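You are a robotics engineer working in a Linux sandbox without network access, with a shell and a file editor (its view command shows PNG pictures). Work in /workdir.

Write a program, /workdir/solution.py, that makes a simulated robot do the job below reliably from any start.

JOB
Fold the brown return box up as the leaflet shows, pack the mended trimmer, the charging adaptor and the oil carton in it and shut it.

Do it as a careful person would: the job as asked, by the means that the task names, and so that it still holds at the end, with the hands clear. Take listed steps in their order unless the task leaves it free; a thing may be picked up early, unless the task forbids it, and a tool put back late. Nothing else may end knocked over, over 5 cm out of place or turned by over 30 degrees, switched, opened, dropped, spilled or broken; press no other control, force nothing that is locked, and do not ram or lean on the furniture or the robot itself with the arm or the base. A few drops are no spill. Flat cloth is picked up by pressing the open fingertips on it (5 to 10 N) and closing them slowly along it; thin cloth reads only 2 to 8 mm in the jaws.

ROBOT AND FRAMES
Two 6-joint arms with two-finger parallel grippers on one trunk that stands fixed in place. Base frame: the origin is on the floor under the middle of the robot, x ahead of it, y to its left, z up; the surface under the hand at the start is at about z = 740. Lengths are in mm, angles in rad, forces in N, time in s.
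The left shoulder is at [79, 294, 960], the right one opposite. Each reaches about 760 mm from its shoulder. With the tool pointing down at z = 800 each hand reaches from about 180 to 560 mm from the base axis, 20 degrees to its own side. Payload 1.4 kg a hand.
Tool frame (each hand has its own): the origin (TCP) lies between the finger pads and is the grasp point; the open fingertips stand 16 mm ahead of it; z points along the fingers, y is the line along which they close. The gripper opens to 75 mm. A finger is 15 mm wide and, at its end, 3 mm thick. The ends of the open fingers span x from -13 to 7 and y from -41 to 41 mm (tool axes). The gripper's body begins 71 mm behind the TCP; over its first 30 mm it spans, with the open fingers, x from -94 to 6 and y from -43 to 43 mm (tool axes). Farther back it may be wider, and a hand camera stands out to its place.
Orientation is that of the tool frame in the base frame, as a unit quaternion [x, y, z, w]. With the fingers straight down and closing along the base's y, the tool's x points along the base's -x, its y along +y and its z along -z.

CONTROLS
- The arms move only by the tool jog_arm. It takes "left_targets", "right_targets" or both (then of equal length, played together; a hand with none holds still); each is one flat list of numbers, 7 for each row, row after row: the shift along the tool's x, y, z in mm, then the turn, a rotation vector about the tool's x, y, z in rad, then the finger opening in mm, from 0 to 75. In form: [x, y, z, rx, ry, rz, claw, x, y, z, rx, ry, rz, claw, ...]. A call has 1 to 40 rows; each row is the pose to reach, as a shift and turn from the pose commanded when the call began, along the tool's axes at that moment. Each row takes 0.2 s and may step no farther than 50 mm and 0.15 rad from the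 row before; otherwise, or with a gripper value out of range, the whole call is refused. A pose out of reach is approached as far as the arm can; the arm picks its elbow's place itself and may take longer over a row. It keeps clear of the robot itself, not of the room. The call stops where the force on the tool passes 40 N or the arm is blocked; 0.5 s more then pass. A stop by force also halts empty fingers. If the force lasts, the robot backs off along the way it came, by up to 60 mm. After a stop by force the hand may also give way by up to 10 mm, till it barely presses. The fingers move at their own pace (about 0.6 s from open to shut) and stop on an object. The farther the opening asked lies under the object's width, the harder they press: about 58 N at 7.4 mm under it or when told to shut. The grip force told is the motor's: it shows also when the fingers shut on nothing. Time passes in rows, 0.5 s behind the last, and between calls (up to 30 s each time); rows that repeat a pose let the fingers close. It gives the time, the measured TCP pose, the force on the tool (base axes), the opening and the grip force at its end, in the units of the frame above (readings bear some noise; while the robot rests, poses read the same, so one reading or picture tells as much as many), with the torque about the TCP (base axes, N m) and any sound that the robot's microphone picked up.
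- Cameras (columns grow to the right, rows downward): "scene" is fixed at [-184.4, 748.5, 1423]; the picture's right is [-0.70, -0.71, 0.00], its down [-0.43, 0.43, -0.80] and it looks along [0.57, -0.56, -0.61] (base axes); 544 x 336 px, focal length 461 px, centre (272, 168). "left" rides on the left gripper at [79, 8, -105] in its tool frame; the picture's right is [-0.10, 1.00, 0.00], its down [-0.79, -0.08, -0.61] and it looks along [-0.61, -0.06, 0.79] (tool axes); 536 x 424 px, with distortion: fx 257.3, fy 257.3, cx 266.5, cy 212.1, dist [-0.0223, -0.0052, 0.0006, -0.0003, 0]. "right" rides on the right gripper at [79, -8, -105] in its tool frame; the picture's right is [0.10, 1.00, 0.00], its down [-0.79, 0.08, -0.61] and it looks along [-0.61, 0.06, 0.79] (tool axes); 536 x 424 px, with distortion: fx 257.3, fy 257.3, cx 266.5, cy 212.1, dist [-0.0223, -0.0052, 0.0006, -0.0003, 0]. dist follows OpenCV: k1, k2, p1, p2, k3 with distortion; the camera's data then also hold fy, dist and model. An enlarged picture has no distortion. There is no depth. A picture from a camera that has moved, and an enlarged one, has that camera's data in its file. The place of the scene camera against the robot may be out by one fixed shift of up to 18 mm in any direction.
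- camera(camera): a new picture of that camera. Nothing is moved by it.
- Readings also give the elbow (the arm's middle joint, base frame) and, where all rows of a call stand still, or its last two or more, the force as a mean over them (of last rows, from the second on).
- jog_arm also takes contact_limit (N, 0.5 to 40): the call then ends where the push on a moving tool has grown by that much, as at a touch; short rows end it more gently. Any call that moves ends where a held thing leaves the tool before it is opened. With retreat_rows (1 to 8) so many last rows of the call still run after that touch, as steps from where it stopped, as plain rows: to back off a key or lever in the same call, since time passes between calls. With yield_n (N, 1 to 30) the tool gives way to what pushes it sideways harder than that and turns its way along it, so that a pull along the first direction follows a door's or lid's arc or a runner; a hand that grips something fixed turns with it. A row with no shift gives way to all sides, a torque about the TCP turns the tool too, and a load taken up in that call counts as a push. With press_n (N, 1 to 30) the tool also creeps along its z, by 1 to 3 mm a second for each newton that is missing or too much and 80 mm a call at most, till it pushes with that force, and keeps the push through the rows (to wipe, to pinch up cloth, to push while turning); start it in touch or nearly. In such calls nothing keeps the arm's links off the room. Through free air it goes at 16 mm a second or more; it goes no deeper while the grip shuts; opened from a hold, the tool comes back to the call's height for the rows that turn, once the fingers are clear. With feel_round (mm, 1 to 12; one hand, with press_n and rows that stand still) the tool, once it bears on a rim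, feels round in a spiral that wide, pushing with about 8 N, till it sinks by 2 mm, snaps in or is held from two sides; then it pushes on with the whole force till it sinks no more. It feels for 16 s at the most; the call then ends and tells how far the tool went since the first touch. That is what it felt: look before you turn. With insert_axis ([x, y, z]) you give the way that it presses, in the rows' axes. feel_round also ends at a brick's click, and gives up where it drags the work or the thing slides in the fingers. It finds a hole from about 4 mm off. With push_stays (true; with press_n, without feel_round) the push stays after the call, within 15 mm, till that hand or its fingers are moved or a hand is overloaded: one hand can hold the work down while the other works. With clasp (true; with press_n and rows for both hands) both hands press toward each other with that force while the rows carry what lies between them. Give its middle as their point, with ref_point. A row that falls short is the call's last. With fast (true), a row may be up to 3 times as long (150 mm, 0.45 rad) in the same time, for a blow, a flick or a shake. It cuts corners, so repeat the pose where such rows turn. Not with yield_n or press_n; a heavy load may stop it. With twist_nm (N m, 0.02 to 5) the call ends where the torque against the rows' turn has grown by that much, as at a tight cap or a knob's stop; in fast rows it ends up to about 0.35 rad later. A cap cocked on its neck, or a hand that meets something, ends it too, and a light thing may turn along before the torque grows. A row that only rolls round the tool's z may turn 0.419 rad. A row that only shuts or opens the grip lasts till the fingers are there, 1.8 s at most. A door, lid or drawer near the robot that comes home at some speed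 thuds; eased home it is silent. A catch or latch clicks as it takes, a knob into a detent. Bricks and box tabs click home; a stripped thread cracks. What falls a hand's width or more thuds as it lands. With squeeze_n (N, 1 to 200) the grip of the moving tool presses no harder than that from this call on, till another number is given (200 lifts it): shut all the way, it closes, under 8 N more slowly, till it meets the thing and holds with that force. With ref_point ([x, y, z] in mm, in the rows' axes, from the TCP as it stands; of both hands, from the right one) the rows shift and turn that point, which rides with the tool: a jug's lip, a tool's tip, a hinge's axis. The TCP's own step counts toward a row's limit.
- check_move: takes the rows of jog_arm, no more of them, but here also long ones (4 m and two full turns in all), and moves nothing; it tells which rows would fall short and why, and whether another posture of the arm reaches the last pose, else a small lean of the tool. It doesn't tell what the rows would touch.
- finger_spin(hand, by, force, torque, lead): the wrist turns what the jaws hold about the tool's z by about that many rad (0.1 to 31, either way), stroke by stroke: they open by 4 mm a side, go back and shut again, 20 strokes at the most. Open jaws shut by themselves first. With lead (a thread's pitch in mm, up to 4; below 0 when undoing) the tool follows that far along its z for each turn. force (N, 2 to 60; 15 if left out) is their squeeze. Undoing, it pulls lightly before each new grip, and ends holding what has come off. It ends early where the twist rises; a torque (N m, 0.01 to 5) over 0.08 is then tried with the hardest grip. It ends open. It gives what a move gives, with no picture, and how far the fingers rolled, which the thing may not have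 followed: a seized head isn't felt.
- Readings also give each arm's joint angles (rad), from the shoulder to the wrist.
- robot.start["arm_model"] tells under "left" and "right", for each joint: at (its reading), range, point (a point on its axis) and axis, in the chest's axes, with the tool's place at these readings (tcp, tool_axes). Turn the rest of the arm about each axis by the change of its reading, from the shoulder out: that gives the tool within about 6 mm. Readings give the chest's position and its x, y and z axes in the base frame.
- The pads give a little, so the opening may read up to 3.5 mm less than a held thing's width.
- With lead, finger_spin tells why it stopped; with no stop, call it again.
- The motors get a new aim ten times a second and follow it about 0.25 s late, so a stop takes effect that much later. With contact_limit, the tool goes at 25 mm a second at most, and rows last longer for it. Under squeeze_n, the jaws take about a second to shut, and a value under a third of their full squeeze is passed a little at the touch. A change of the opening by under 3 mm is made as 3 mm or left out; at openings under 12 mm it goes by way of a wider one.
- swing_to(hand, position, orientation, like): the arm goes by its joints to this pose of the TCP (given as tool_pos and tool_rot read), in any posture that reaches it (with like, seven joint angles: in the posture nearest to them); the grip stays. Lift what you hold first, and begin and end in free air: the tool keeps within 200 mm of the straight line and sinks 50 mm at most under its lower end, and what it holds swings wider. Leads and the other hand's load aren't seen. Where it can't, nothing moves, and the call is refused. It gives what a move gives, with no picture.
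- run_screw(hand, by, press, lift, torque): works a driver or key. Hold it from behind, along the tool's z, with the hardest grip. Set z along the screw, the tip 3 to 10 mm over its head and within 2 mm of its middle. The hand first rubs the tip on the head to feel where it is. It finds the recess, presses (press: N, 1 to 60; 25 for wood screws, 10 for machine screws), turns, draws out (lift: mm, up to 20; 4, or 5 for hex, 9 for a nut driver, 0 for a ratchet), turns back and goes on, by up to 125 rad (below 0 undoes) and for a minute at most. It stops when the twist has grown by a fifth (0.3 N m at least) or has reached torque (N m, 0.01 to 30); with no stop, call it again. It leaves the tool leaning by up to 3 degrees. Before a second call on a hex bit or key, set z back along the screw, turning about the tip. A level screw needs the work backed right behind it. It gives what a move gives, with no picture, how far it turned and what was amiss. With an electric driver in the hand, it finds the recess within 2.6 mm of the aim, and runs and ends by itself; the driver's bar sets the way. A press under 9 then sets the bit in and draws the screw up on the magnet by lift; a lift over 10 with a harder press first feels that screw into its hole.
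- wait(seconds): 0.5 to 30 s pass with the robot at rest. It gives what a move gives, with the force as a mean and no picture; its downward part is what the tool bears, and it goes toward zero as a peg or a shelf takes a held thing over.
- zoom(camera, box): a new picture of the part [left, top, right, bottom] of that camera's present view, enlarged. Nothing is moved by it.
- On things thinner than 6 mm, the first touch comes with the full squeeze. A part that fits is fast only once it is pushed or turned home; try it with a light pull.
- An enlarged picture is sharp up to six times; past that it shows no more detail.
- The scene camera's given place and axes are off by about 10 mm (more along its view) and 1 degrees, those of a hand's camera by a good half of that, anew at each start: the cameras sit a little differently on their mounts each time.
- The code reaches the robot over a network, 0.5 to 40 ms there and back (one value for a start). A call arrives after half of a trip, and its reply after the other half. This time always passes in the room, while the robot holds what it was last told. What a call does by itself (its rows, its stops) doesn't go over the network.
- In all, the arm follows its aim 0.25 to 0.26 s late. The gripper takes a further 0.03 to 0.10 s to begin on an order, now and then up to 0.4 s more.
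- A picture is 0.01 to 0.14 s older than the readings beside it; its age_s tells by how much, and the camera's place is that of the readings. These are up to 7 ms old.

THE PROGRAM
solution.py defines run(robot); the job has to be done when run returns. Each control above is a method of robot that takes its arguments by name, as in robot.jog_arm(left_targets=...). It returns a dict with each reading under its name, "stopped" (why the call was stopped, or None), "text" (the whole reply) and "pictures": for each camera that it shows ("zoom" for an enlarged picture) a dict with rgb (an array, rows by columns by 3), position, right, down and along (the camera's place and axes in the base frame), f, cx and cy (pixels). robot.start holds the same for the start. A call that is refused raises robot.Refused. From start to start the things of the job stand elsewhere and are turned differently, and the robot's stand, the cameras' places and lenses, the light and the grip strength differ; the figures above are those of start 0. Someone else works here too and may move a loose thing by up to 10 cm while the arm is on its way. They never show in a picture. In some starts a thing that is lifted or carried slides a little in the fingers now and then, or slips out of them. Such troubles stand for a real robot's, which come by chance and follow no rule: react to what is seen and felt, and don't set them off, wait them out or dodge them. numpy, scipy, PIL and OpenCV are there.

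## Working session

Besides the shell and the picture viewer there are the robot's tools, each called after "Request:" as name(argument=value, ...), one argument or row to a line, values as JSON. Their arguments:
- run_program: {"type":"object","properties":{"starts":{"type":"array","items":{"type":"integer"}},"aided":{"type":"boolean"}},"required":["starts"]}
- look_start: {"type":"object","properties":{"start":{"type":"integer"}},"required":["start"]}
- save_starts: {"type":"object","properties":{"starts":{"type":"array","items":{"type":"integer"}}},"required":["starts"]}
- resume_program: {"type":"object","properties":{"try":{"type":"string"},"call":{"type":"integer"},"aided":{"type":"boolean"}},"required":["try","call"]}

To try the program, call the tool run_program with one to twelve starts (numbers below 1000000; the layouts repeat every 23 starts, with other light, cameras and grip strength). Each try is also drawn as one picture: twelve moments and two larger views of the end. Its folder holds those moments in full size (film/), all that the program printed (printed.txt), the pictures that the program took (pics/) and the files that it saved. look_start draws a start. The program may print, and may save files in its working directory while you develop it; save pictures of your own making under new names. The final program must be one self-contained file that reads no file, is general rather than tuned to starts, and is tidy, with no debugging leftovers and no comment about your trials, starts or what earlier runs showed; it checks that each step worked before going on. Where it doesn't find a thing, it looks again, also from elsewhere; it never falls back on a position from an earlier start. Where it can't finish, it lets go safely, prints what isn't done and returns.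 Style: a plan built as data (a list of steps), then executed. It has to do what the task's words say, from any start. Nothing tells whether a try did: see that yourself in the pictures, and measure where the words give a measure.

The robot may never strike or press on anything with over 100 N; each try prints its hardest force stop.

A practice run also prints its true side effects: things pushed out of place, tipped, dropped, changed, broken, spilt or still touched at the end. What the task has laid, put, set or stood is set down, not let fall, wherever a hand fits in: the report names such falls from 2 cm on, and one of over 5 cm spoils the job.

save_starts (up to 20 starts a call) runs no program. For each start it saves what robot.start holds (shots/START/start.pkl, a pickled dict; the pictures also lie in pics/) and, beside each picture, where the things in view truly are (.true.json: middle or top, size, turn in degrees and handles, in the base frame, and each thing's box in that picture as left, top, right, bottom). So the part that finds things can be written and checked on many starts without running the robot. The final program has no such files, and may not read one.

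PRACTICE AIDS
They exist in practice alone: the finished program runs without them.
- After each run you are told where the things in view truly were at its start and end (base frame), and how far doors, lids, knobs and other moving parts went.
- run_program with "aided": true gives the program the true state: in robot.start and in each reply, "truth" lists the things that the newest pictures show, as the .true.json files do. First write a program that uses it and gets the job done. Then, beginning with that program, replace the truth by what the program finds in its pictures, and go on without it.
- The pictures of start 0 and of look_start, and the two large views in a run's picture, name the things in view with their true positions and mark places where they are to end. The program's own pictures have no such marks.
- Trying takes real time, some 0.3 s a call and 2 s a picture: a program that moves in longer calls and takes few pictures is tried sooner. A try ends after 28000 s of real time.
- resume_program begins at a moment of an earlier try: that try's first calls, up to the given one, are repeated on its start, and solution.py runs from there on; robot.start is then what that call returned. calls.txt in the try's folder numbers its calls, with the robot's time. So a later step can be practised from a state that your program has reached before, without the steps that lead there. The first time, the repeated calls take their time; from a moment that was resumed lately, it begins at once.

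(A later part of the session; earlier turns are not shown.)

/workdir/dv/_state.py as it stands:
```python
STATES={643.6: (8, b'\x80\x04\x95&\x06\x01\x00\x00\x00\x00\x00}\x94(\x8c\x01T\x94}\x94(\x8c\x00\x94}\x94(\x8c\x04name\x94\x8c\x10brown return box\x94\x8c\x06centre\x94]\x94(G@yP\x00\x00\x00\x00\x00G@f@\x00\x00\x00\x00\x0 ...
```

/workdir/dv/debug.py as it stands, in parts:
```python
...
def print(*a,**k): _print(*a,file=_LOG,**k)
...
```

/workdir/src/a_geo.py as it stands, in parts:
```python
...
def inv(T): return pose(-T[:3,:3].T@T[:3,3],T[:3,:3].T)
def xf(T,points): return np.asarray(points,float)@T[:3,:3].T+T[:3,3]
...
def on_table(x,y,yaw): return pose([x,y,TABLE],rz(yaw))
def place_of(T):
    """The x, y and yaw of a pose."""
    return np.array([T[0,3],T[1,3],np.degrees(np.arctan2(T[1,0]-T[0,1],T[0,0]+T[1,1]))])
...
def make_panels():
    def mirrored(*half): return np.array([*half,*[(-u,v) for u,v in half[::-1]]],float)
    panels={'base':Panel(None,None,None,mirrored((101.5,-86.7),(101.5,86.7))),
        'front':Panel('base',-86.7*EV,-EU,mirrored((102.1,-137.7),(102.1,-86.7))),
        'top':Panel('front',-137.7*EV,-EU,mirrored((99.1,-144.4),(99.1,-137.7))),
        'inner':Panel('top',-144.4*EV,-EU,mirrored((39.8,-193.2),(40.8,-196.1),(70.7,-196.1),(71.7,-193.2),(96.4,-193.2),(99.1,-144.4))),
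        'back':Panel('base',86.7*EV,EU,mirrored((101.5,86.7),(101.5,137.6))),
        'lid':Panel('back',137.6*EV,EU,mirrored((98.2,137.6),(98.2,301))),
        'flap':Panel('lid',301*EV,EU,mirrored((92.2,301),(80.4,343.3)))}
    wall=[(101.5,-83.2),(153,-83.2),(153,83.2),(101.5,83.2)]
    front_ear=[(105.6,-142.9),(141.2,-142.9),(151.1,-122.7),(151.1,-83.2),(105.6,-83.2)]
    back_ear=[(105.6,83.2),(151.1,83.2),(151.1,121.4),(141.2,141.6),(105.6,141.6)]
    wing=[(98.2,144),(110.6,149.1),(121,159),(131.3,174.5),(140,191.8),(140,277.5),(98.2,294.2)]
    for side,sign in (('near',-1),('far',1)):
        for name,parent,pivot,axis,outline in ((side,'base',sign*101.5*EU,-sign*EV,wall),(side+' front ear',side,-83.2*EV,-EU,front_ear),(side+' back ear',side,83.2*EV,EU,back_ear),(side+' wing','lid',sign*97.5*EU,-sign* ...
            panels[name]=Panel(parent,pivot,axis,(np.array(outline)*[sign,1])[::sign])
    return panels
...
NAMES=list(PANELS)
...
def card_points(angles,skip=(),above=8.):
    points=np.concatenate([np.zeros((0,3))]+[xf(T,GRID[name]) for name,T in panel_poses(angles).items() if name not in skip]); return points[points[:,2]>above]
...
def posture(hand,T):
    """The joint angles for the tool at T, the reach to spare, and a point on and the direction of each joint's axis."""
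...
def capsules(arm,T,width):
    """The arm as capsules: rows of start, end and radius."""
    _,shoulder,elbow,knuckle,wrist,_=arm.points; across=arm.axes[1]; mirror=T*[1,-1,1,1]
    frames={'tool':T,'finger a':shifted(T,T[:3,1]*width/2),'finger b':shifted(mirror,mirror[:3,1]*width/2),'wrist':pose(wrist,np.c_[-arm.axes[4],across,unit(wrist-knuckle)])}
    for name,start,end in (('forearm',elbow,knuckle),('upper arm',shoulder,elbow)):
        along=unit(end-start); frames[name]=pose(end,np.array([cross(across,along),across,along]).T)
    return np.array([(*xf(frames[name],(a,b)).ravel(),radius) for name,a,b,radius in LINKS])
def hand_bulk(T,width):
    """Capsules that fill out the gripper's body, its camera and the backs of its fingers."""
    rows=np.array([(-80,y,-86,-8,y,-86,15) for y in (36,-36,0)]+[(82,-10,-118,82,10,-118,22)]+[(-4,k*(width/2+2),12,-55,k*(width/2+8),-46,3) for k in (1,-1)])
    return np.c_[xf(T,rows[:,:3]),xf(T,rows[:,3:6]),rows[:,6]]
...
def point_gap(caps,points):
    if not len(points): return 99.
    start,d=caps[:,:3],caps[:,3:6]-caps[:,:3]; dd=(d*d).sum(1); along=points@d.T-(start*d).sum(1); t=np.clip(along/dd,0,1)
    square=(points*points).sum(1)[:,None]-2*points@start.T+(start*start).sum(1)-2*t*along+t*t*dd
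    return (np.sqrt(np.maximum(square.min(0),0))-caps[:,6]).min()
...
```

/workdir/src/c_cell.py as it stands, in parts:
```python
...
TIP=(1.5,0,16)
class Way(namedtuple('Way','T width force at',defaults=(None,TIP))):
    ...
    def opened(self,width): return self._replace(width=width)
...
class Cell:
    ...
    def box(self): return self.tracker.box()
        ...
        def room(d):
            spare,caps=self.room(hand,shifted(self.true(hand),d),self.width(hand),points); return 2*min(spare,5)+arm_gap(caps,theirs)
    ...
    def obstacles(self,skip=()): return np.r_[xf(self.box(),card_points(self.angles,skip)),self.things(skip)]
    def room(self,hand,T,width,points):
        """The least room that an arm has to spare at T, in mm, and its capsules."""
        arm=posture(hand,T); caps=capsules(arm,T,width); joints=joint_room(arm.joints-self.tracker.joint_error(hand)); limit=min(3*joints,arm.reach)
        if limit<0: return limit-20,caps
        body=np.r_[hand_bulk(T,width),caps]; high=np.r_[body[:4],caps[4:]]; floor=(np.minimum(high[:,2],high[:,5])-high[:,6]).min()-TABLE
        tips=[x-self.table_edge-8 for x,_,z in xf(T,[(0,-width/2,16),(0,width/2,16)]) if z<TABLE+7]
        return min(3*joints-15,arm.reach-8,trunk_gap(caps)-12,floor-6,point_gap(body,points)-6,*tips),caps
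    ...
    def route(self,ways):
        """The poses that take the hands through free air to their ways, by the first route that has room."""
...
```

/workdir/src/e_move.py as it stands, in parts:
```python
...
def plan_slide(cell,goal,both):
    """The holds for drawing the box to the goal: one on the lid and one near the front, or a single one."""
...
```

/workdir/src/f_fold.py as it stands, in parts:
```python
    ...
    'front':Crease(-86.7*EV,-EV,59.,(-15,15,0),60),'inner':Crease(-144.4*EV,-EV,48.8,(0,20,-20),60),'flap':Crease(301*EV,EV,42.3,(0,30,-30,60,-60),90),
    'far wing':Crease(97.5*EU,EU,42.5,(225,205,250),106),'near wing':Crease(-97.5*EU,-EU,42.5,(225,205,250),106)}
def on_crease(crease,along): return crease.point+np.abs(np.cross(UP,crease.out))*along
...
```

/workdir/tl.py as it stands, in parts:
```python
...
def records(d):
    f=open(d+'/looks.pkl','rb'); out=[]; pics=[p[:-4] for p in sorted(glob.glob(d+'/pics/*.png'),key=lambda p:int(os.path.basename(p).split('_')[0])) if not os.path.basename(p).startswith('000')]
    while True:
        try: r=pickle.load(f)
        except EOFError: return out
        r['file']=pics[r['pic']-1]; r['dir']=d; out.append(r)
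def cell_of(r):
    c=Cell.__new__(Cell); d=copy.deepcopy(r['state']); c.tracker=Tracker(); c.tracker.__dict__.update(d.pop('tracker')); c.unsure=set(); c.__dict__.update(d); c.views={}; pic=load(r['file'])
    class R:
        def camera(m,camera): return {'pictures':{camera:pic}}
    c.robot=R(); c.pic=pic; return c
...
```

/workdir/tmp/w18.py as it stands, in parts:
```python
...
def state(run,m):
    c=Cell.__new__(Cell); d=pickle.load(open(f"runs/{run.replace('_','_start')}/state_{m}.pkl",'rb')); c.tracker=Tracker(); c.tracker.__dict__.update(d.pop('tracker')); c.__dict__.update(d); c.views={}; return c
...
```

View /workdir/tmp/i.png

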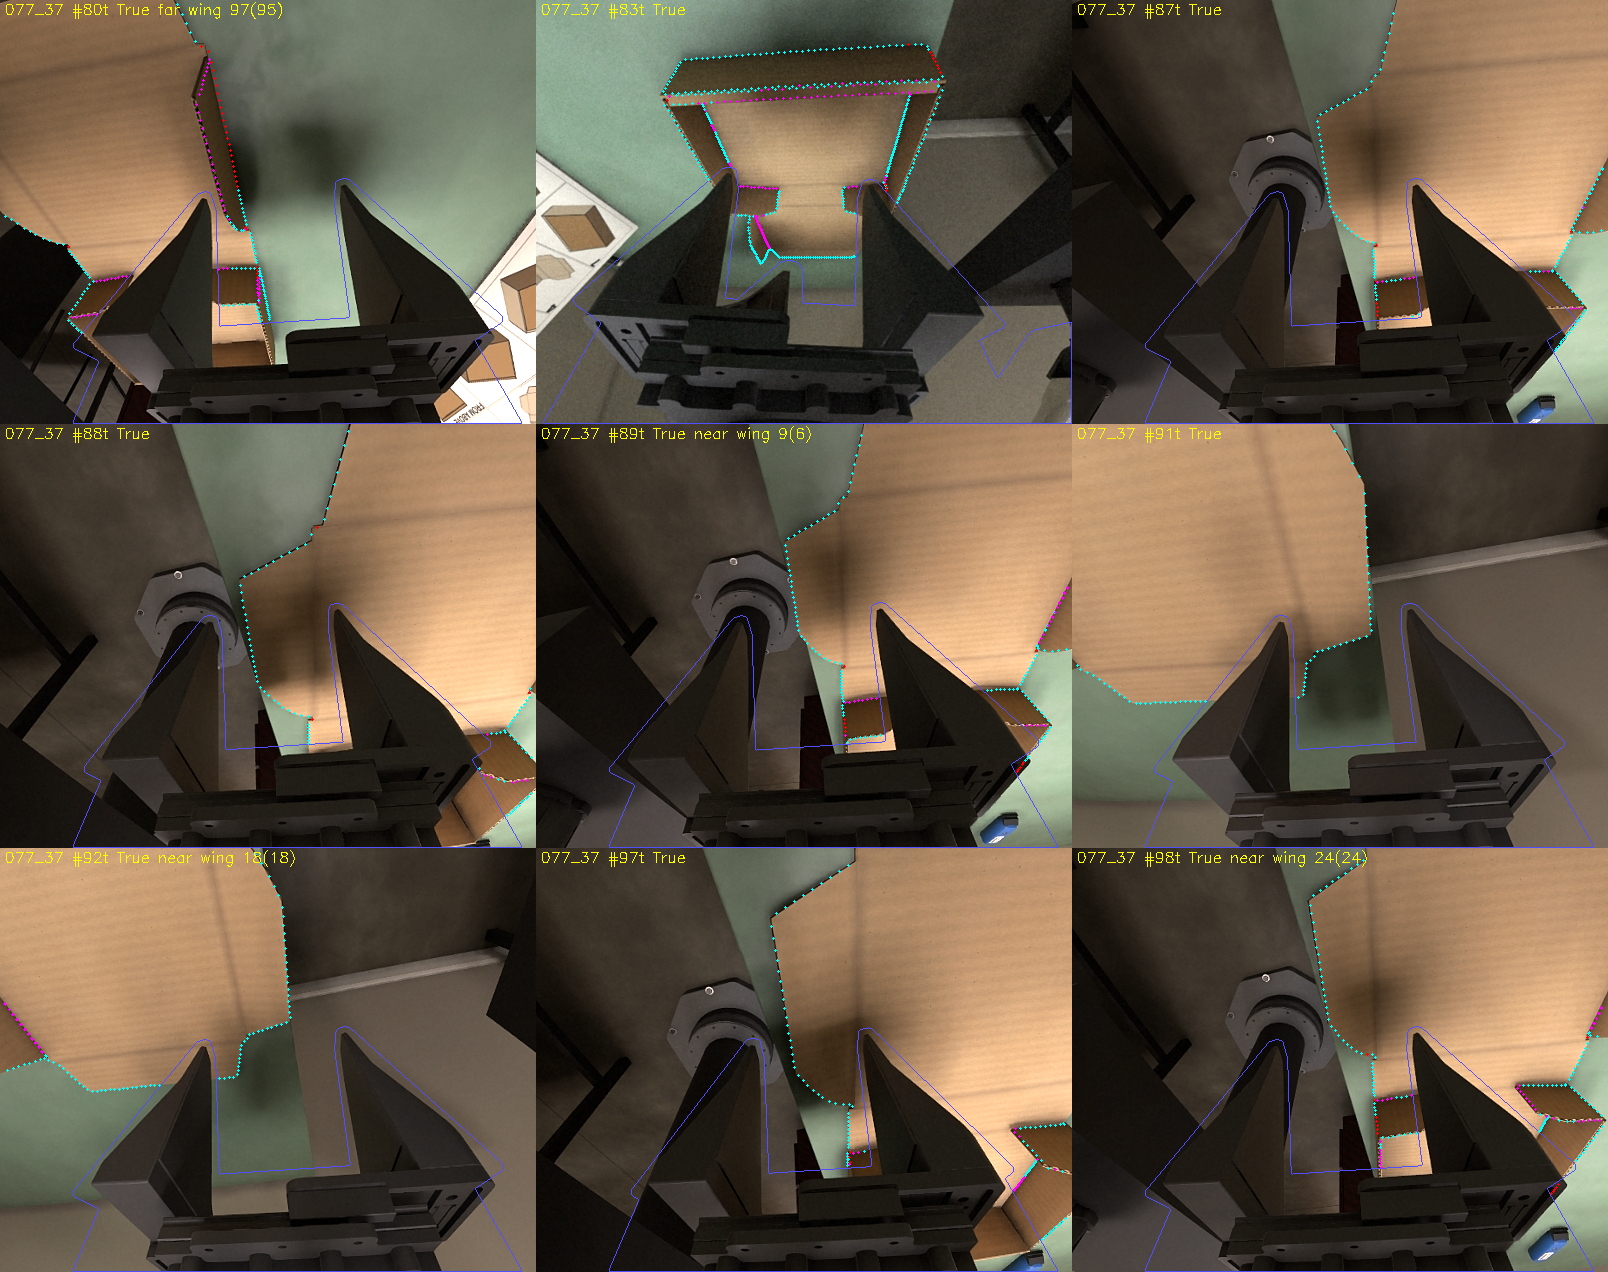

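```bash
cd /workdir; grep -h "edge" runs/07[2-7]*/log.txt | grep foot | cut -c1-60; grep -H "  edge" runs/07[4-7]*/log.txt | cut -c1-50; cat src/d_survey.py; cat tmp/w18.py
```

```text
  edge 260.0 foot [ 744. -130.  759.  295.] ('t', array([ 50
  edge 150.0 foot [537.  -5. 632. 415.] ('t', array([ 329., 
  edge 155.0 foot [537. -80. 615. 345.] ('t', array([ 421., 
  edge 245.0 foot [655.  98. 676. 532.] ('t', array([415., -
  edge 150.0 foot [537.  -5. 632. 415.] ('t', array([ 328., 
  edge 285.0 foot [685. -60. 732. 365.] ('t', array([582.,  
  edge 155.0 foot [548.  20. 622. 444.] ('t', array([433.,  
  edge 245.0 foot [653. 103. 676. 532.] ('t', array([415., -
  edge 190.0 foot [628. -90. 669. 334.] ('t', array([ 527., 
  edge 150.0 foot [536.  -5. 630. 415.] ('t', array([ 329., 
  edge 290.0 foot [684. -55. 731. 370.] ('t', array([581.,  
  edge 290.0 foot [770.  36. 783. 460.] ('t', array([462., -
  edge 155.0 foot [548.  20. 622. 440.] ('t', array([433.,  
  edge 255.0 foot [654.  98. 672. 532.] ('t', array([416., -
  edge 285.0 foot [771. -86. 745. 341.] ('t', array([ 601., 
  edge 330.0 foot [817.   8. 738. 457.] ('t', array([ 566., 
runs/074_start28/log.txt:  edge 190.0 foot [628. -
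runs/074_start33/log.txt:  edge 150.0 foot [536.  
runs/074_start35/log.txt:  edge 290.0 foot [684. -
runs/074_start43/log.txt:  edge 290.0 foot [770.  
runs/077_start25/log.txt:  edge 155.0 foot [548.  
runs/077_start30/log.txt:  edge 255.0 foot [654.  
runs/077_start37/log.txt:  edge 285.0 foot [771. -
runs/077_start39/log.txt:  edge 330.0 foot [817.  
SECTION('Finding the things')
SURVEY=((300,195,1000,0),(410,170,1010,24),(265,150,975,-7),(350,260,1030,12),(330,120,1000,6))
FOUND=.62
def map_table(cell,shots):
    """Takes the table top, its near edge and the leaflet from the pictures. False while they do not show the leaflet."""
    top=np.zeros_like(cell.table); edges=[]; feet=[foot for foot in (find_leaflet(*shot) for shot in shots) if foot is not None]
    for view,camera in shots:
        shown,table,card=from_above(view,camera,view.table,view.card>.5); green=cv2.morphologyEx((shown&table).astype(np.uint8),cv2.MORPH_OPEN,np.ones((5,5),np.uint8))>0
        top|=green; first=green.argmax(0); columns=np.arange(len(first))
        edges+=list(TABLE_X[first[green.any(0)&(first>3)&shown[first-4,columns]&~card[first-2,columns]&(np.abs(TABLE_Y-50)<300)]])
    if not feet or not top.any(): return False
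    start,end=min(feet,key=lambda foot:foot[1,1]-foot[0,1]); back=np.r_[unit(end-start)[::-1]*[1,-1]*.5,1]
    cell.leaflet=np.array([(*point,TABLE)+back*height for point in np.linspace(start,end,25) for height in range(0,271,18)])
    nearest=TABLE_X[top.any(1).argmax()]; edges=[x for x in edges if x<nearest+35]; cell.table_edge=np.median(edges) if len(edges)>25 else nearest
    cell.table=cv2.fillConvexPoly(top.astype(np.uint8),cv2.convexHull(np.argwhere(top)[:,::-1]),1)>0
    return True
def survey(cell):
    """Finds the blank, the table top, the leaflet and the things to pack."""
    shots=[]; mapped=False
    for count,(x,y,z,tilt) in enumerate(SURVEY,1):
        attempt(cell.travel,{hand:Way(inv(cell.box())@pose([x,side*y,z],DOWN@ry(-tilt)),75) for hand,side in zip(HANDS,(1,-1))})
        for hand in HANDS:
            if not shots: cell.tracker.set_box(on_table(420,130,15),15,3)
            if cell.look(hand,far=not shots): shots.append((cell.views[hand],cell.camera(hand)))
        mapped=count>1 and map_table(cell,shots)
        if mapped:
            found={name:max((cell.spot(*shot,name) for shot in shots),key=lambda fit:fit[1]) for name in ITEMS}
            cell.items={name:T for name,(T,quality) in found.items() if quality>FOUND}
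            if len(cell.items)==len(ITEMS) and len(cell.mounts)==2 and (cell.table_edge>220 or count>2): return
    if not mapped: raise Trouble('the %s is not to be seen'%('leaflet' if shots else 'blank'))
def find(cell,name):
    """Looks for a thing where it was last seen, then over the rest of the table."""
    last=[cell.items.pop(name)[:3,3]] if name in cell.items else []
    for point in last+[cell.box()[:3,3]]+[(x,y,TABLE) for y in (-170,-330,0) for x in (cell.table_edge+110,cell.table_edge+290)]:
        try: choice=cell.choose([o for hand in HANDS for o in cell.viewpoints(hand,xf(inv(cell.box()),point))])
        except Trouble: continue
        hand=choice.work.hand; cell.travel({hand:choice.work.ways[0],OTHER[hand]:choice.helper.ways[0]}); cell.look(hand)
        T,quality=cell.spot(cell.views[hand],cell.camera(hand),name)
        if quality>FOUND:
            cell.items[name]=T; return
    raise Trouble('the %s is not to be seen'%name)
import sys; sys.path.insert(0,'.')
from tl import *
def state(run,m):
    c=Cell.__new__(Cell); d=pickle.load(open(f"runs/{run.replace('_','_start')}/state_{m}.pkl",'rb')); c.tracker=Tracker(); c.tracker.__dict__.update(d.pop('tracker')); c.__dict__.update(d); c.views={}; return c
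def brief(r): return [(x.work.hand,x.work.grip,x.helper.grip,round(x.spare)) for x in r]
if __name__=='__main__':
  for run in ('074_28','074_33','074_35','074_43'):
    c=state(run,8); t=time.time(); r=plan_wall(c); print(run,place_of(c.box()),brief(r),merit(r),'%.1f'%(time.time()-t))
  for p in ((400,150,7),(420,150,7),(400,120,7),(400,150,15),(400,150,0),(420,120,15),(380,120,7)):
    r=attempt(plan_wall,c.supposing(p)); print(p,r and brief(r),merit(r))
```

```bash
cd /workdir; awk '/MARK 15/,0' runs/077_start25/log.txt | cut -c1-230; echo; for r in 077_start30 074_start33 074_start35 074_start43; do awk '/MARK 15/,0' runs/$r/log.txt | cut -c1-230; done
```

```text
MARK 15 1464.5 raise the lid [1207s]
   drew 2 [419.  48.  13.] [412. 135.   0.] est [413. 136.   0.] true [416. 134.   3.]
  slid [418.  47.  14.] > [412. 135.   0.] [417. 131.   3.]
  plan [417. 131.   3.] l[1,-1,235,40|(-61,6),90,36]20 r[-30,1,0,27|-]25 l[0,0,42,12|0,1,12]25
  #143 lift_lid l  75/0.56 75/0.56 75/0.56
  #144 lift_lid l back 15(17)  217/0.67 216/0.67 215/0.67 215/0.67 278/0.59
MARK 16 1525.0 shut the lid [1258s]
  #146 tuck r lid 55(54) 
  #147 shut_lid r lid 15(54)BAD back 88(57)BAD flap!70/48
Trouble while trying to shut the lid: the lid does not stay shut.
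  #148 attempt l back!88/52 77/0.65 81/0.69 82/0.69
  #150 tuck r FAILED back!89/76 nbe!88/131 fbe!91/132 10/0.07
  #151 shut_lid r lid 19(52)BAD back 79(51)BAD  35/0.18 131/0.89 259/0.59
Trouble while trying to shut the lid: the lid does not stay shut.
  #152 attempt l  73/0.62 72/0.60 72/0.61
  #153 shut_lid r  269/0.60 270/0.60 272/0.61
  #154 tuck r FAILED fbe!91/109 39/0.22
  #155 shut_lid r lid 96(92) back 84(88) flap!70/88 77/0.35 193/0.88 334/0.85
MARK 17 1776.9 end [1473s]

MARK 15 1478.9 raise the lid [1244s]
  plan [373.  76.  -4.] l[1,-1,235,40|(-59,11),90,36]14 r[-30,1,0,27|-]25 l[0,0,48,12|0,1,0]25
  #133 lift_lid r  207/0.58 207/0.58 205/0.58
  #134 lift_lid l  77/0.62 77/0.62 77/0.62
  #135 lift_lid l back 17  243/0.74 257/0.76 256/0.76 257/0.76 269/0.65
MARK 16 1520.7 shut the lid [1278s]
  #137 tuck r lid 58(56) 
  #138 shut_lid r lid 97(92)BAD back 83(88) flap!71/88
MARK 17 1591.5 end [1335s]
MARK 15 1549.7 raise the lid [1245s]
   drew 2 [392.  74.  12.] [412. 135.   0.] est [412. 135.   0.] true [421. 125.   4.]
   drew 2 [414. 125.   3.] [412. 135.   0.] est [412. 134.   0.] true [418. 132.   0.]
  slid [390.  74.  12.] > [412. 135.   0.] [409. 135.   0.]
  plan [409. 135.   0.] l[1,-1,235,48|(-59,5),90,36]22 r[-30,1,0,27|-]25 l[0,0,48,24|0,1,0]25
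  #162 lift_lid l  84/0.59 86/0.60 86/0.60
  #163 lift_lid l BOXERR [-13.   3.  -0.] back 20  226/0.61 210/0.55 256/0.72 256/0.72 276/0.68
MARK 16 1628.0 shut the lid [1312s]
  #164 shut_lid r BOXERR [-13.   3.  -0.] 
  #165 tuck r BOXERR [-12.   3.  -0.] lid 58(55) 
  #166 shut_lid r lid 96(93) back 85(88) flap!70/87
MARK 17 1706.2 end [1371s]
MARK 15 1700.4 raise the lid [1350s]
  plan [412. 104.   4.] l[1,-1,235,40|(-59,4),0,20]9 r[-30,1,0,27|-]25 l[0,0,48,12|0,1,0]25
  #167 lift_lid l  75/0.54 72/0.53 72/0.53
  #168 lift_lid l BOXERR [-12.   4.  -0.] back 16(18)  227/0.65 241/0.67 241/0.67 241/0.67 289/0.61
MARK 16 1741.1 shut the lid [1381s]
  #169 shut_lid r BOXERR [-11.   6.  -0.] 
  #170 tuck r lid 57(56) nbe!83/90
  #171 shut_lid r lid 92 back 87 flap!75/88
MARK 17 1818.1 end [1441s]
MARK 15 1520.0 raise the lid [1231s]
  plan [413. 112.   3.] l[1,-1,235,40|(-60,11),90,36]20 r[-30,1,0,27|-]25 l[0,0,48,12|0,1,0]25
  #144 lift_lid l  80/0.59 80/0.59 81/0.60
  #145 lift_lid l back 17  241/0.66 239/0.67 242/0.67 239/0.67 322/0.64
MARK 16 1560.9 shut the lid [1267s]
  #147 tuck r lid 58(55) 
  #148 shut_lid r lid 96(92) back 84(88) flap!70/88
MARK 17 1632.7 end [1325s]
```

```bash
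cd /workdir; python3 tl.py 077_25:145t,146t,147t,149t,150t,151t,153t,154t 077_30:137t; awk '$2>1524 && $2<1600' runs/077_start25/calls.txt | cut -c1-200 | head -70
```

```text
932 1525.0 s wait
933 1528.1 s jog_arm
934 1528.1 s camera
935 1530.5 s jog_arm
936 1531.4 s jog_arm
937 1532.3 s jog_arm
938 1533.2 s jog_arm
939 1536.5 s jog_arm
940 1540.2 s jog_arm
941 1541.9 s jog_arm
942 1542.8 s jog_arm
943 1544.3 s jog_arm
944 1545.3 s jog_arm
945 1547.4 s jog_arm
946 1549.3 s jog_arm
947 1551.2 s jog_arm
948 1552.7 s jog_arm
949 1553.9 s jog_arm
950 1554.8 s jog_arm
951 1555.9 s jog_arm
952 1556.8 s jog_arm
953 1558.0 s jog_arm
954 1558.9 s jog_arm
955 1559.8 s jog_arm
956 1561.3 s jog_arm
957 1562.2 s jog_arm
958 1563.4 s jog_arm
959 1564.7 s jog_arm
960 1565.6 s jog_arm
961 1566.7 s jog_arm
962 1568.1 s jog_arm
963 1569.4 s jog_arm
964 1569.4 s camera
965 1570.9 s jog_arm
966 1571.8 s jog_arm
967 1573.2 s jog_arm
968 1574.1 s jog_arm
969 1575.0 s jog_arm
970 1576.1 s jog_arm
971 1577.1 s jog_arm
972 1578.0 s jog_arm
973 1579.1 s jog_arm
974 1580.2 s jog_arm
975 1581.1 s jog_arm
976 1582.3 s jog_arm
977 1583.2 s jog_arm
978 1584.3 s jog_arm
979 1585.2 s jog_arm
980 1586.1 s jog_arm
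981 1587.1 s jog_arm
982 1588.0 s jog_arm
983 1589.9 s jog_arm
984 1590.8 s jog_arm
985 1591.8 s jog_arm
986 1593.1 s jog_arm
987 1594.0 s jog_arm
988 1594.9 s jog_arm
989 1596.0 s jog_arm
990 1599.0 s jog_arm
```

View /workdir/tmp/i.png

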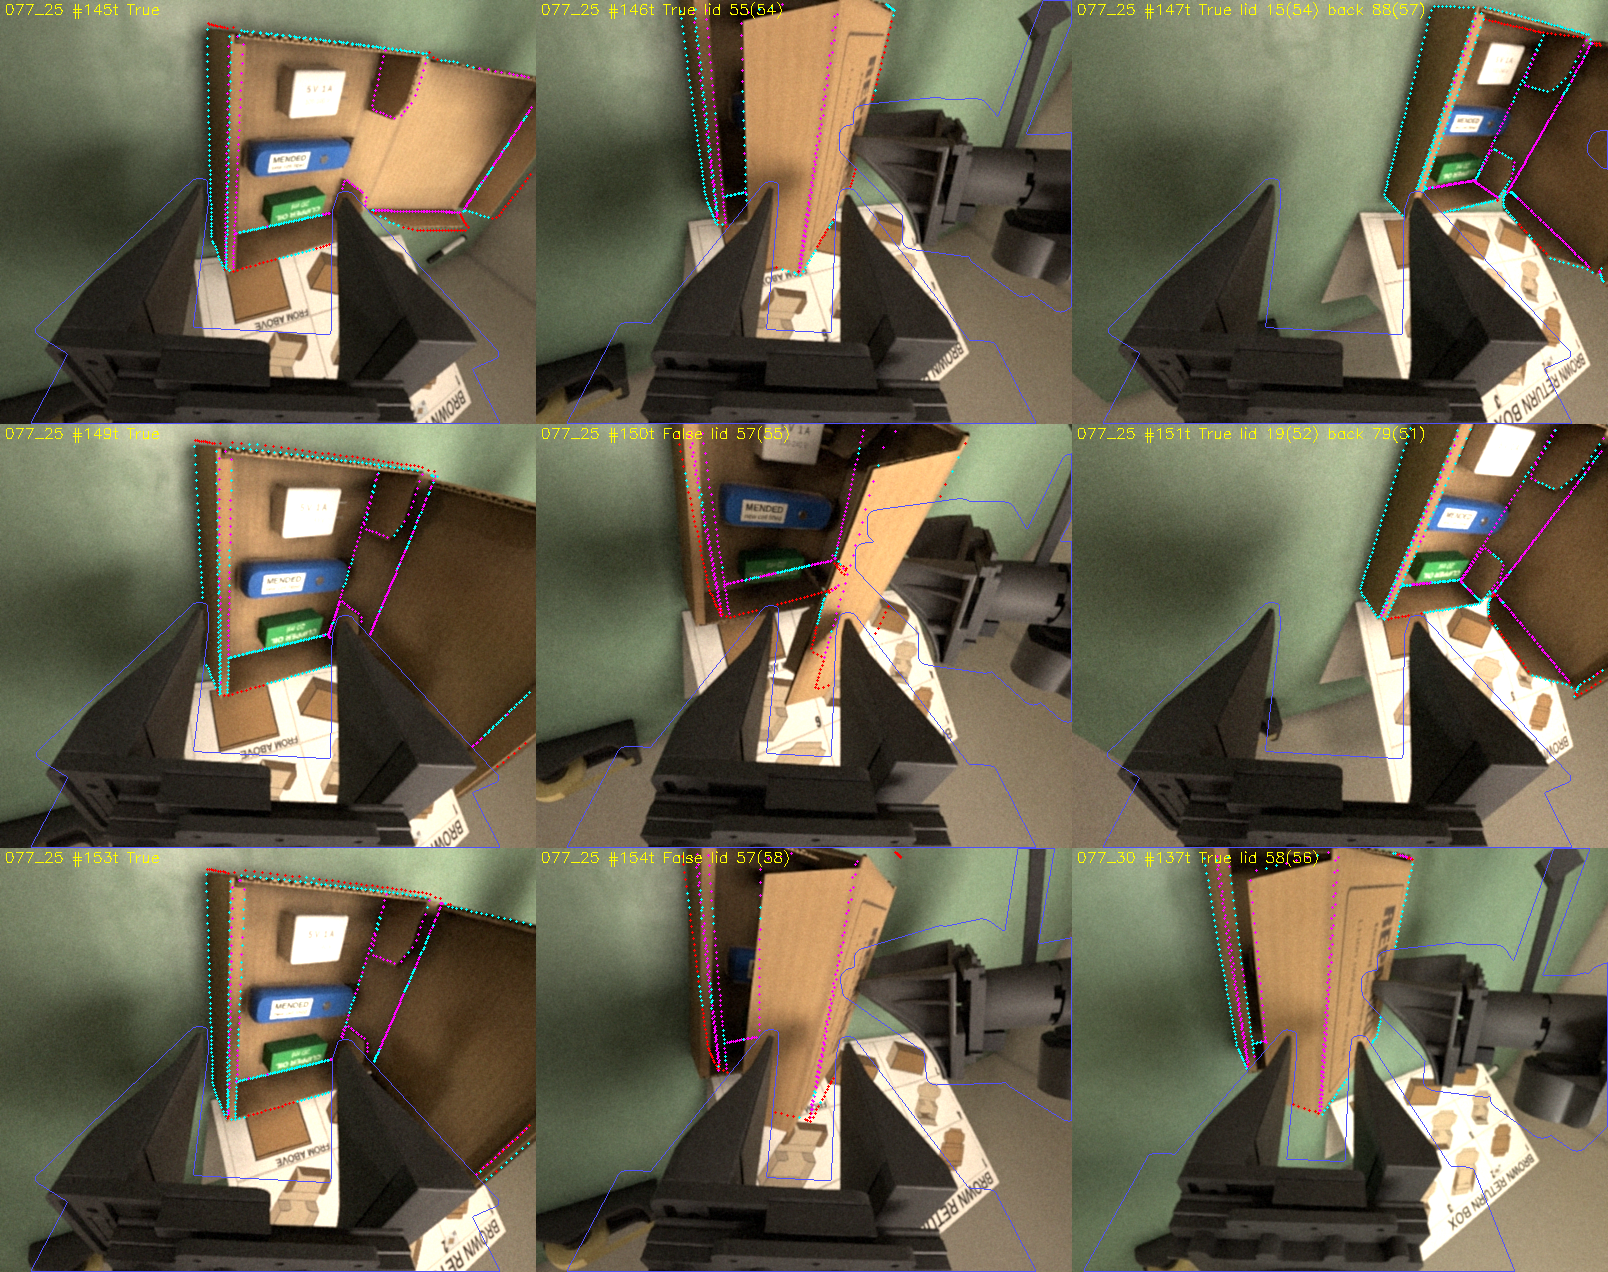

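```bash
cd /workdir; cat > tmp/w21.py <<'E'
import sys; sys.path.insert(0,'.')
from tl import *
for run,lo in (('077_25',143),('077_30',135),('074_33',163),('074_35',168),('074_43',145)):
  for r in records('runs/'+run.replace('_','_start')):
    if 'hand' in r and r['pic']>=lo:
        b=r['box']; c=cell_of(r)
        print(run,r['pic'],r['who'],np.r_[b['centre'],b['yaw']],place_of(c.box()),{k:round(v) for k,v in r['seen'].items() if k in('back','lid','flap','near wing','far wing','near','far','front','top','inner','near back ear','far back ear')})
E
python3 tmp/w21.py | sed "s/'//g; s/ back ear/be/g; s/ wing/w/g"; grep -h -B1 -A1 "STOP" runs/077_start{30,37,25}/log.txt | cut -c1-200 | head -70
```

```text
077_25 143 lift_lid [416. 134. 741.   3.] [415.7 132.3   2.7] {near: 89, farw: 90, nearbe: 83, top: 76, lid: 0, back: 0, flap: 69, farbe: 88, far: 89, nearw: 90}
077_25 144 lift_lid [417. 133. 741.   2.] [416.2 132.3   2.7] {nearbe: 84, near: 89, back: 17, top: 76, farbe: 88, inner: 103, front: 90, far: 89, nearw: 90, lid: 1}
077_25 145 shut_lid [417. 133. 741.   2.] [413.8 130.7   2. ] {top: 76, inner: 103, front: 90, nearw: 90, flap: 69, near: 89, far: 89, lid: 1, nearbe: 84, farbe: 88}
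077_25 146 tuck [417. 133. 741.   2.] [412.8 129.    1.8] {flap: 69, lid: 54, back: 90, farbe: 90, nearbe: 90, farw: 90, nearw: 90, top: 76, far: 89, near: 89, inner: 103}
077_25 147 shut_lid [418. 145. 741.   2.] [413.5 129.4   1.9] {lid: 54, flap: 48, nearw: 90, farw: 90, back: 57, nearbe: 87, farbe: 89, top: 75, front: 90, inner: 104, near: 89}
077_25 148 attempt [418. 145. 741.   2.] [418.2 142.3   1.7] {nearw: 90, lid: 53, flap: 48, nearbe: 87, back: 52, farw: 90, farbe: 89, near: 89, far: 89, top: 75, inner: 104}
077_25 149 shut_lid [418. 145. 741.   2.] [417.7 152.8   1.9] {top: 75, inner: 104, front: 90, near: 89, flap: 48, nearw: 90, lid: 53, far: 89, nearbe: 87, farw: 90}
077_25 150 tuck [431. 132. 741.  -7.] [414.4 145.3   1.7] {flap: 48, lid: 55, back: 76, nearbe: 131, nearw: 84, farbe: 132, farw: 84, top: 75, near: 89, far: 89, inner: 104}
077_25 151 shut_lid [432. 125. 741.  -4.] [414.4 145.3   1.7] {lid: 52, nearw: 84, flap: 65, back: 51, nearbe: 86, top: 75, farw: 85, front: 90, farbe: 88, inner: 104, near: 89}
077_25 152 attempt [432. 125. 741.  -4.] [432.  123.6  -4. ] {nearw: 84, lid: 52, nearbe: 86, flap: 65, back: 51, near: 89, farw: 85, farbe: 88, top: 75, front: 90, inner: 104}
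077_25 153 shut_lid [432. 125. 741.  -4.] [431.9 127.5  -4.2] {top: 75, inner: 104, front: 90, near: 89, flap: 65, nearw: 84, far: 89, lid: 52, nearbe: 86, farw: 85}
077_25 154 tuck [442. 116. 741. -11.] [428.8 125.3  -4.1] {flap: 64, back: 84, lid: 58, nearbe: 89, nearw: 86, farbe: 109, near: 89, top: 74, farw: 87, inner: 104, front: 90, far: 89}
077_25 155 shut_lid [443. 123. 741. -11.] [428.8 125.3  -4.1] {back: 88, nearbe: 90, lid: 92, farbe: 89, top: 74, front: 90, inner: 104, nearw: 88, flap: 88, near: 89, farw: 88, far: 89}
077_30 135 lift_lid [374.  69. 741.  -4.] [374.4  74.4  -3.8] {nearbe: 82, near: 88, top: 77, back: 17, farbe: 85, inner: 102, front: 90, far: 89, nearw: 93, lid: -1}
077_30 136 shut_lid [374.  69. 741.  -4.] [370.7  73.8  -4.2] {top: 77, inner: 102, front: 90, flap: 69, near: 88, nearw: 93, far: 89, nearbe: 82, lid: -1, farbe: 85}
077_30 137 tuck [375.  69. 741.  -4.] [370.4  75.   -4.5] {flap: 69, back: 90, lid: 56, nearbe: 90, farbe: 90, nearw: 93, farw: 94, top: 77, near: 88, far: 89, inner: 102}
077_30 138 shut_lid [374.  70. 741.  -4.] [370.6  75.9  -4.3] {back: 88, nearbe: 90, farbe: 90, lid: 92, top: 76, front: 90, inner: 102, flap: 88, nearw: 92, farw: 93}
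074_33 163 lift_lid [418. 132. 741.   0.] [410.8 135.1   0.5] {nearbe: 86, near: 88, top: 72, back: 20, farbe: 86, inner: 107, front: 90, far: 88, nearw: 90, lid: -1}
074_33 164 shut_lid [418. 132. 741.   0.] [404.8 134.8  -0.2] {top: 72, inner: 107, front: 90, nearw: 90, near: 88, flap: 69, lid: -1, far: 88, nearbe: 86, farbe: 86}
074_33 165 tuck [418. 132. 741.   0.] [404.8 135.1  -0.3] {flap: 69, lid: 55, back: 90, nearbe: 90, farbe: 90, nearw: 90, farw: 91, top: 72, near: 88, far: 88, inner: 107}
074_33 166 shut_lid [418. 135. 741.   0.] [405.7 135.   -0.2] {back: 88, nearbe: 89, farbe: 89, lid: 93, top: 72, front: 90, inner: 107, flap: 87, nearw: 90, farw: 90}
074_35 168 lift_lid [421.  95. 741.   3.] [414.4 103.9   3.7] {nearbe: 85, near: 89, back: 18, top: 77, farbe: 86, inner: 102, front: 90, far: 89, nearw: 94, lid: -1}
074_35 169 shut_lid [421.  95. 741.   3.] [409.4  99.    2.7] {top: 77, inner: 102, front: 90, flap: 68, nearw: 94, near: 89, far: 89, lid: -1, nearbe: 85, farbe: 86}
074_35 170 tuck [421.  96. 741.   3.] [410.2 101.    2.6] {flap: 68, lid: 56, back: 90, nearbe: 90, farbe: 90, nearw: 94, farw: 91, top: 77, near: 89, far: 89, inner: 102}
074_35 171 shut_lid [421.  97. 741.   3.] [411.2 101.3   2.8] {back: 88, nearbe: 90, farbe: 90, lid: 92, top: 77, front: 90, inner: 102, flap: 88, nearw: 93, farw: 91}
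074_43 145 lift_lid [417. 113. 741.   2.] [415.3 111.6   2.7] {nearbe: 81, near: 88, back: 17, top: 75, farbe: 86, inner: 104, front: 90, far: 89, nearw: 94, lid: 0}
074_43 146 shut_lid [417. 113. 741.   2.] [410.7 111.1   1.6] {top: 75, inner: 104, front: 90, nearw: 94, flap: 69, near: 88, far: 89, lid: 0, nearbe: 81, farbe: 86}
074_43 147 tuck [417. 113. 741.   2.] [410.4 111.5   1.4] {flap: 68, lid: 55, back: 90, farbe: 90, nearbe: 90, nearw: 94, farw: 89, top: 75, far: 89, near: 88, inner: 104}
074_43 148 shut_lid [417. 114. 741.   2.] [410.8 111.9   1.8] {back: 88, farbe: 89, nearbe: 89, lid: 92, top: 75, front: 90, inner: 104, flap: 88, nearw: 93, farw: 89}
  plan [428. 187.  -3.] l[30,-1,0,44|-]7
  STOP take_edge t202 stopped in row 1 (left hand): the force on the tool passed its limit at 40 
  #24 roll_up l far 19 
--
  #81 lock_front_wall r front 18 inner 89 
  STOP follow t894 stopped in row 4 (right hand): the held thing left the tool; the commanded 
  STOP follow t894 stopped in row 4 (right hand): the held thing left the tool; the commanded 
  STOP follow t894 stopped in row 4 (right hand): the held thing left the tool; the commanded 
  STOP follow t894 stopped in row 4 (right hand): the held thing left the tool; the commanded 
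  STOP follow t894 stopped in row 4 (right hand): the held thing left the tool; the commanded 
Trouble while trying to fold the front wall up and over the ears: the right hand is blocked.
--
  #15 roll_up l far 32(34) 
  STOP take_raised t125 stopped in row 1 (left hand): the force on the tool passed its limit at 40 
  #17 roll_up l far 69(72) 
--
  plan [454. 203.   1.] l[0,1,-12,44|-]2
  STOP take_edge t284 stopped in row 3 (left hand): the force on the tool passed its limit at 40 
  #30 roll_up l near 11(9) 
--
  #69 lock_front_wall r front 20 inner 87 
  STOP press_tabs t831 stopped in row 15 (right hand): the held thing left the tool; the commanded
  STOP press_tabs t831 stopped in row 15 (right hand): the held thing left the tool; the commanded
  STOP press_tabs t831 stopped in row 15 (right hand): the held thing left the tool; the commanded
  STOP press_tabs t831 stopped in row 15 (right hand): the held thing left the tool; the commanded
  STOP press_tabs t831 stopped in row 15 (right hand): the held thing left the tool; the commanded
  NOTE press_tabs t844  heard: click, click
--
  plan [318. 232.  29.] l[-60,-1,-12,44|-]4
  STOP roll t161 stopped in row 4 (left hand): the held thing left the tool; the commanded p
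  #20 roll_up l near 5 
```

```bash
cd /workdir; cat > tmp/w22.py <<'E'
import sys; sys.path.insert(0,'.'); sys.path.insert(0,'tmp')
from w18 import *
R={r['pic']:r for r in records('runs/077_start37') if 'hand' in r}
for p in (80,81,83,84): 
    if p in R: print(p,R[p]['who'],R[p]['hand'],R[p]['seen'].get('far wing'))
c=state('077_37',10); goal=on_table(412,135,-8)
sp,opts=plan_slide(c,goal,True); print(sp,[(o.hand,o.grip,round(o.cost,1)) for o in opts])
for o in opts: print(o.hand,[round(c.room(o.hand,c.box()@w.T,w.width,c.obstacles())[0]) for w in o.ways[:2]])
ways={o.hand:o.ways[1].opened(75) for o in opts}; path=c.route(ways); pts=xf(c.box(),card_points(c.angles,set(NAMES)-{'far wing'}))
print([round(point_gap(np.r_[hand_bulk(T,75),capsules(posture('left',T),T,75)],pts)) for T in path['left']])
print([xf(inv(c.box())@T,TIP) for T in path['left']])
E
python3 tmp/w22.py; python3 - <<'E'
from PIL import Image; import glob
f=sorted(glob.glob('/workdir/runs/077_start37/pics/*.png'),key=lambda p:int(p.split('/')[-1].split('_')[0])); f=[p for p in f if not p.split('/')[-1].startswith('000')]
ims=[Image.open(f[i-1]).convert('RGB').resize((536,424)) for i in (80,81,82)]; W=Image.new('RGB',(1608,424))
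for i,m in enumerate(ims): W.paste(m,(536*i,0))
W.save('/workdir/tmp/i.png')
E
```

```text
80 press_over left 95.2
81 slide right 95.2
83 slide right 80.4
84 slide right 80.4
25 [('right', ((0, -83), 90, 20), np.float64(14.9)), ('left', ((0, 230), 0, 0), 0.0)]
right [0, 28]
left [23, 89]
[36, 37, 40, 43, 47, 52, 51, 47, 45, 44, 46, 48, 53, 59, 65, 72, 80, 87, 94]
[array([135.1, 226. ,  78.4]), array([126.9, 229.4,  79.5]), array([118.7, 232.4,  80.5]), array([110.4, 235.1,  81.5]), array([102.1, 237.3,  82.4]), array([ 93.8, 239.1,  83.2]), array([ 85.5, 240.6,  83.9]), array([ 77.4, 241.6,  84.6]), array([ 69.4, 242.4,  85.2]), array([ 61.4, 242.7,  85.8]), array([ 53.7, 242.8,  86.3]), array([ 46.2, 242.6,  86.7]), array([ 38.8, 242. ,  87. ]), array([ 31.7, 241.3,  87.3]), array([ 24.8, 240.3,  87.4]), array([ 18.2, 239.1,  87.6]), array([ 11.9, 237.7,  87.6]), array([  5.9, 236.2,  87.6]), array([  0.1, 234.5,  87.4])]
```

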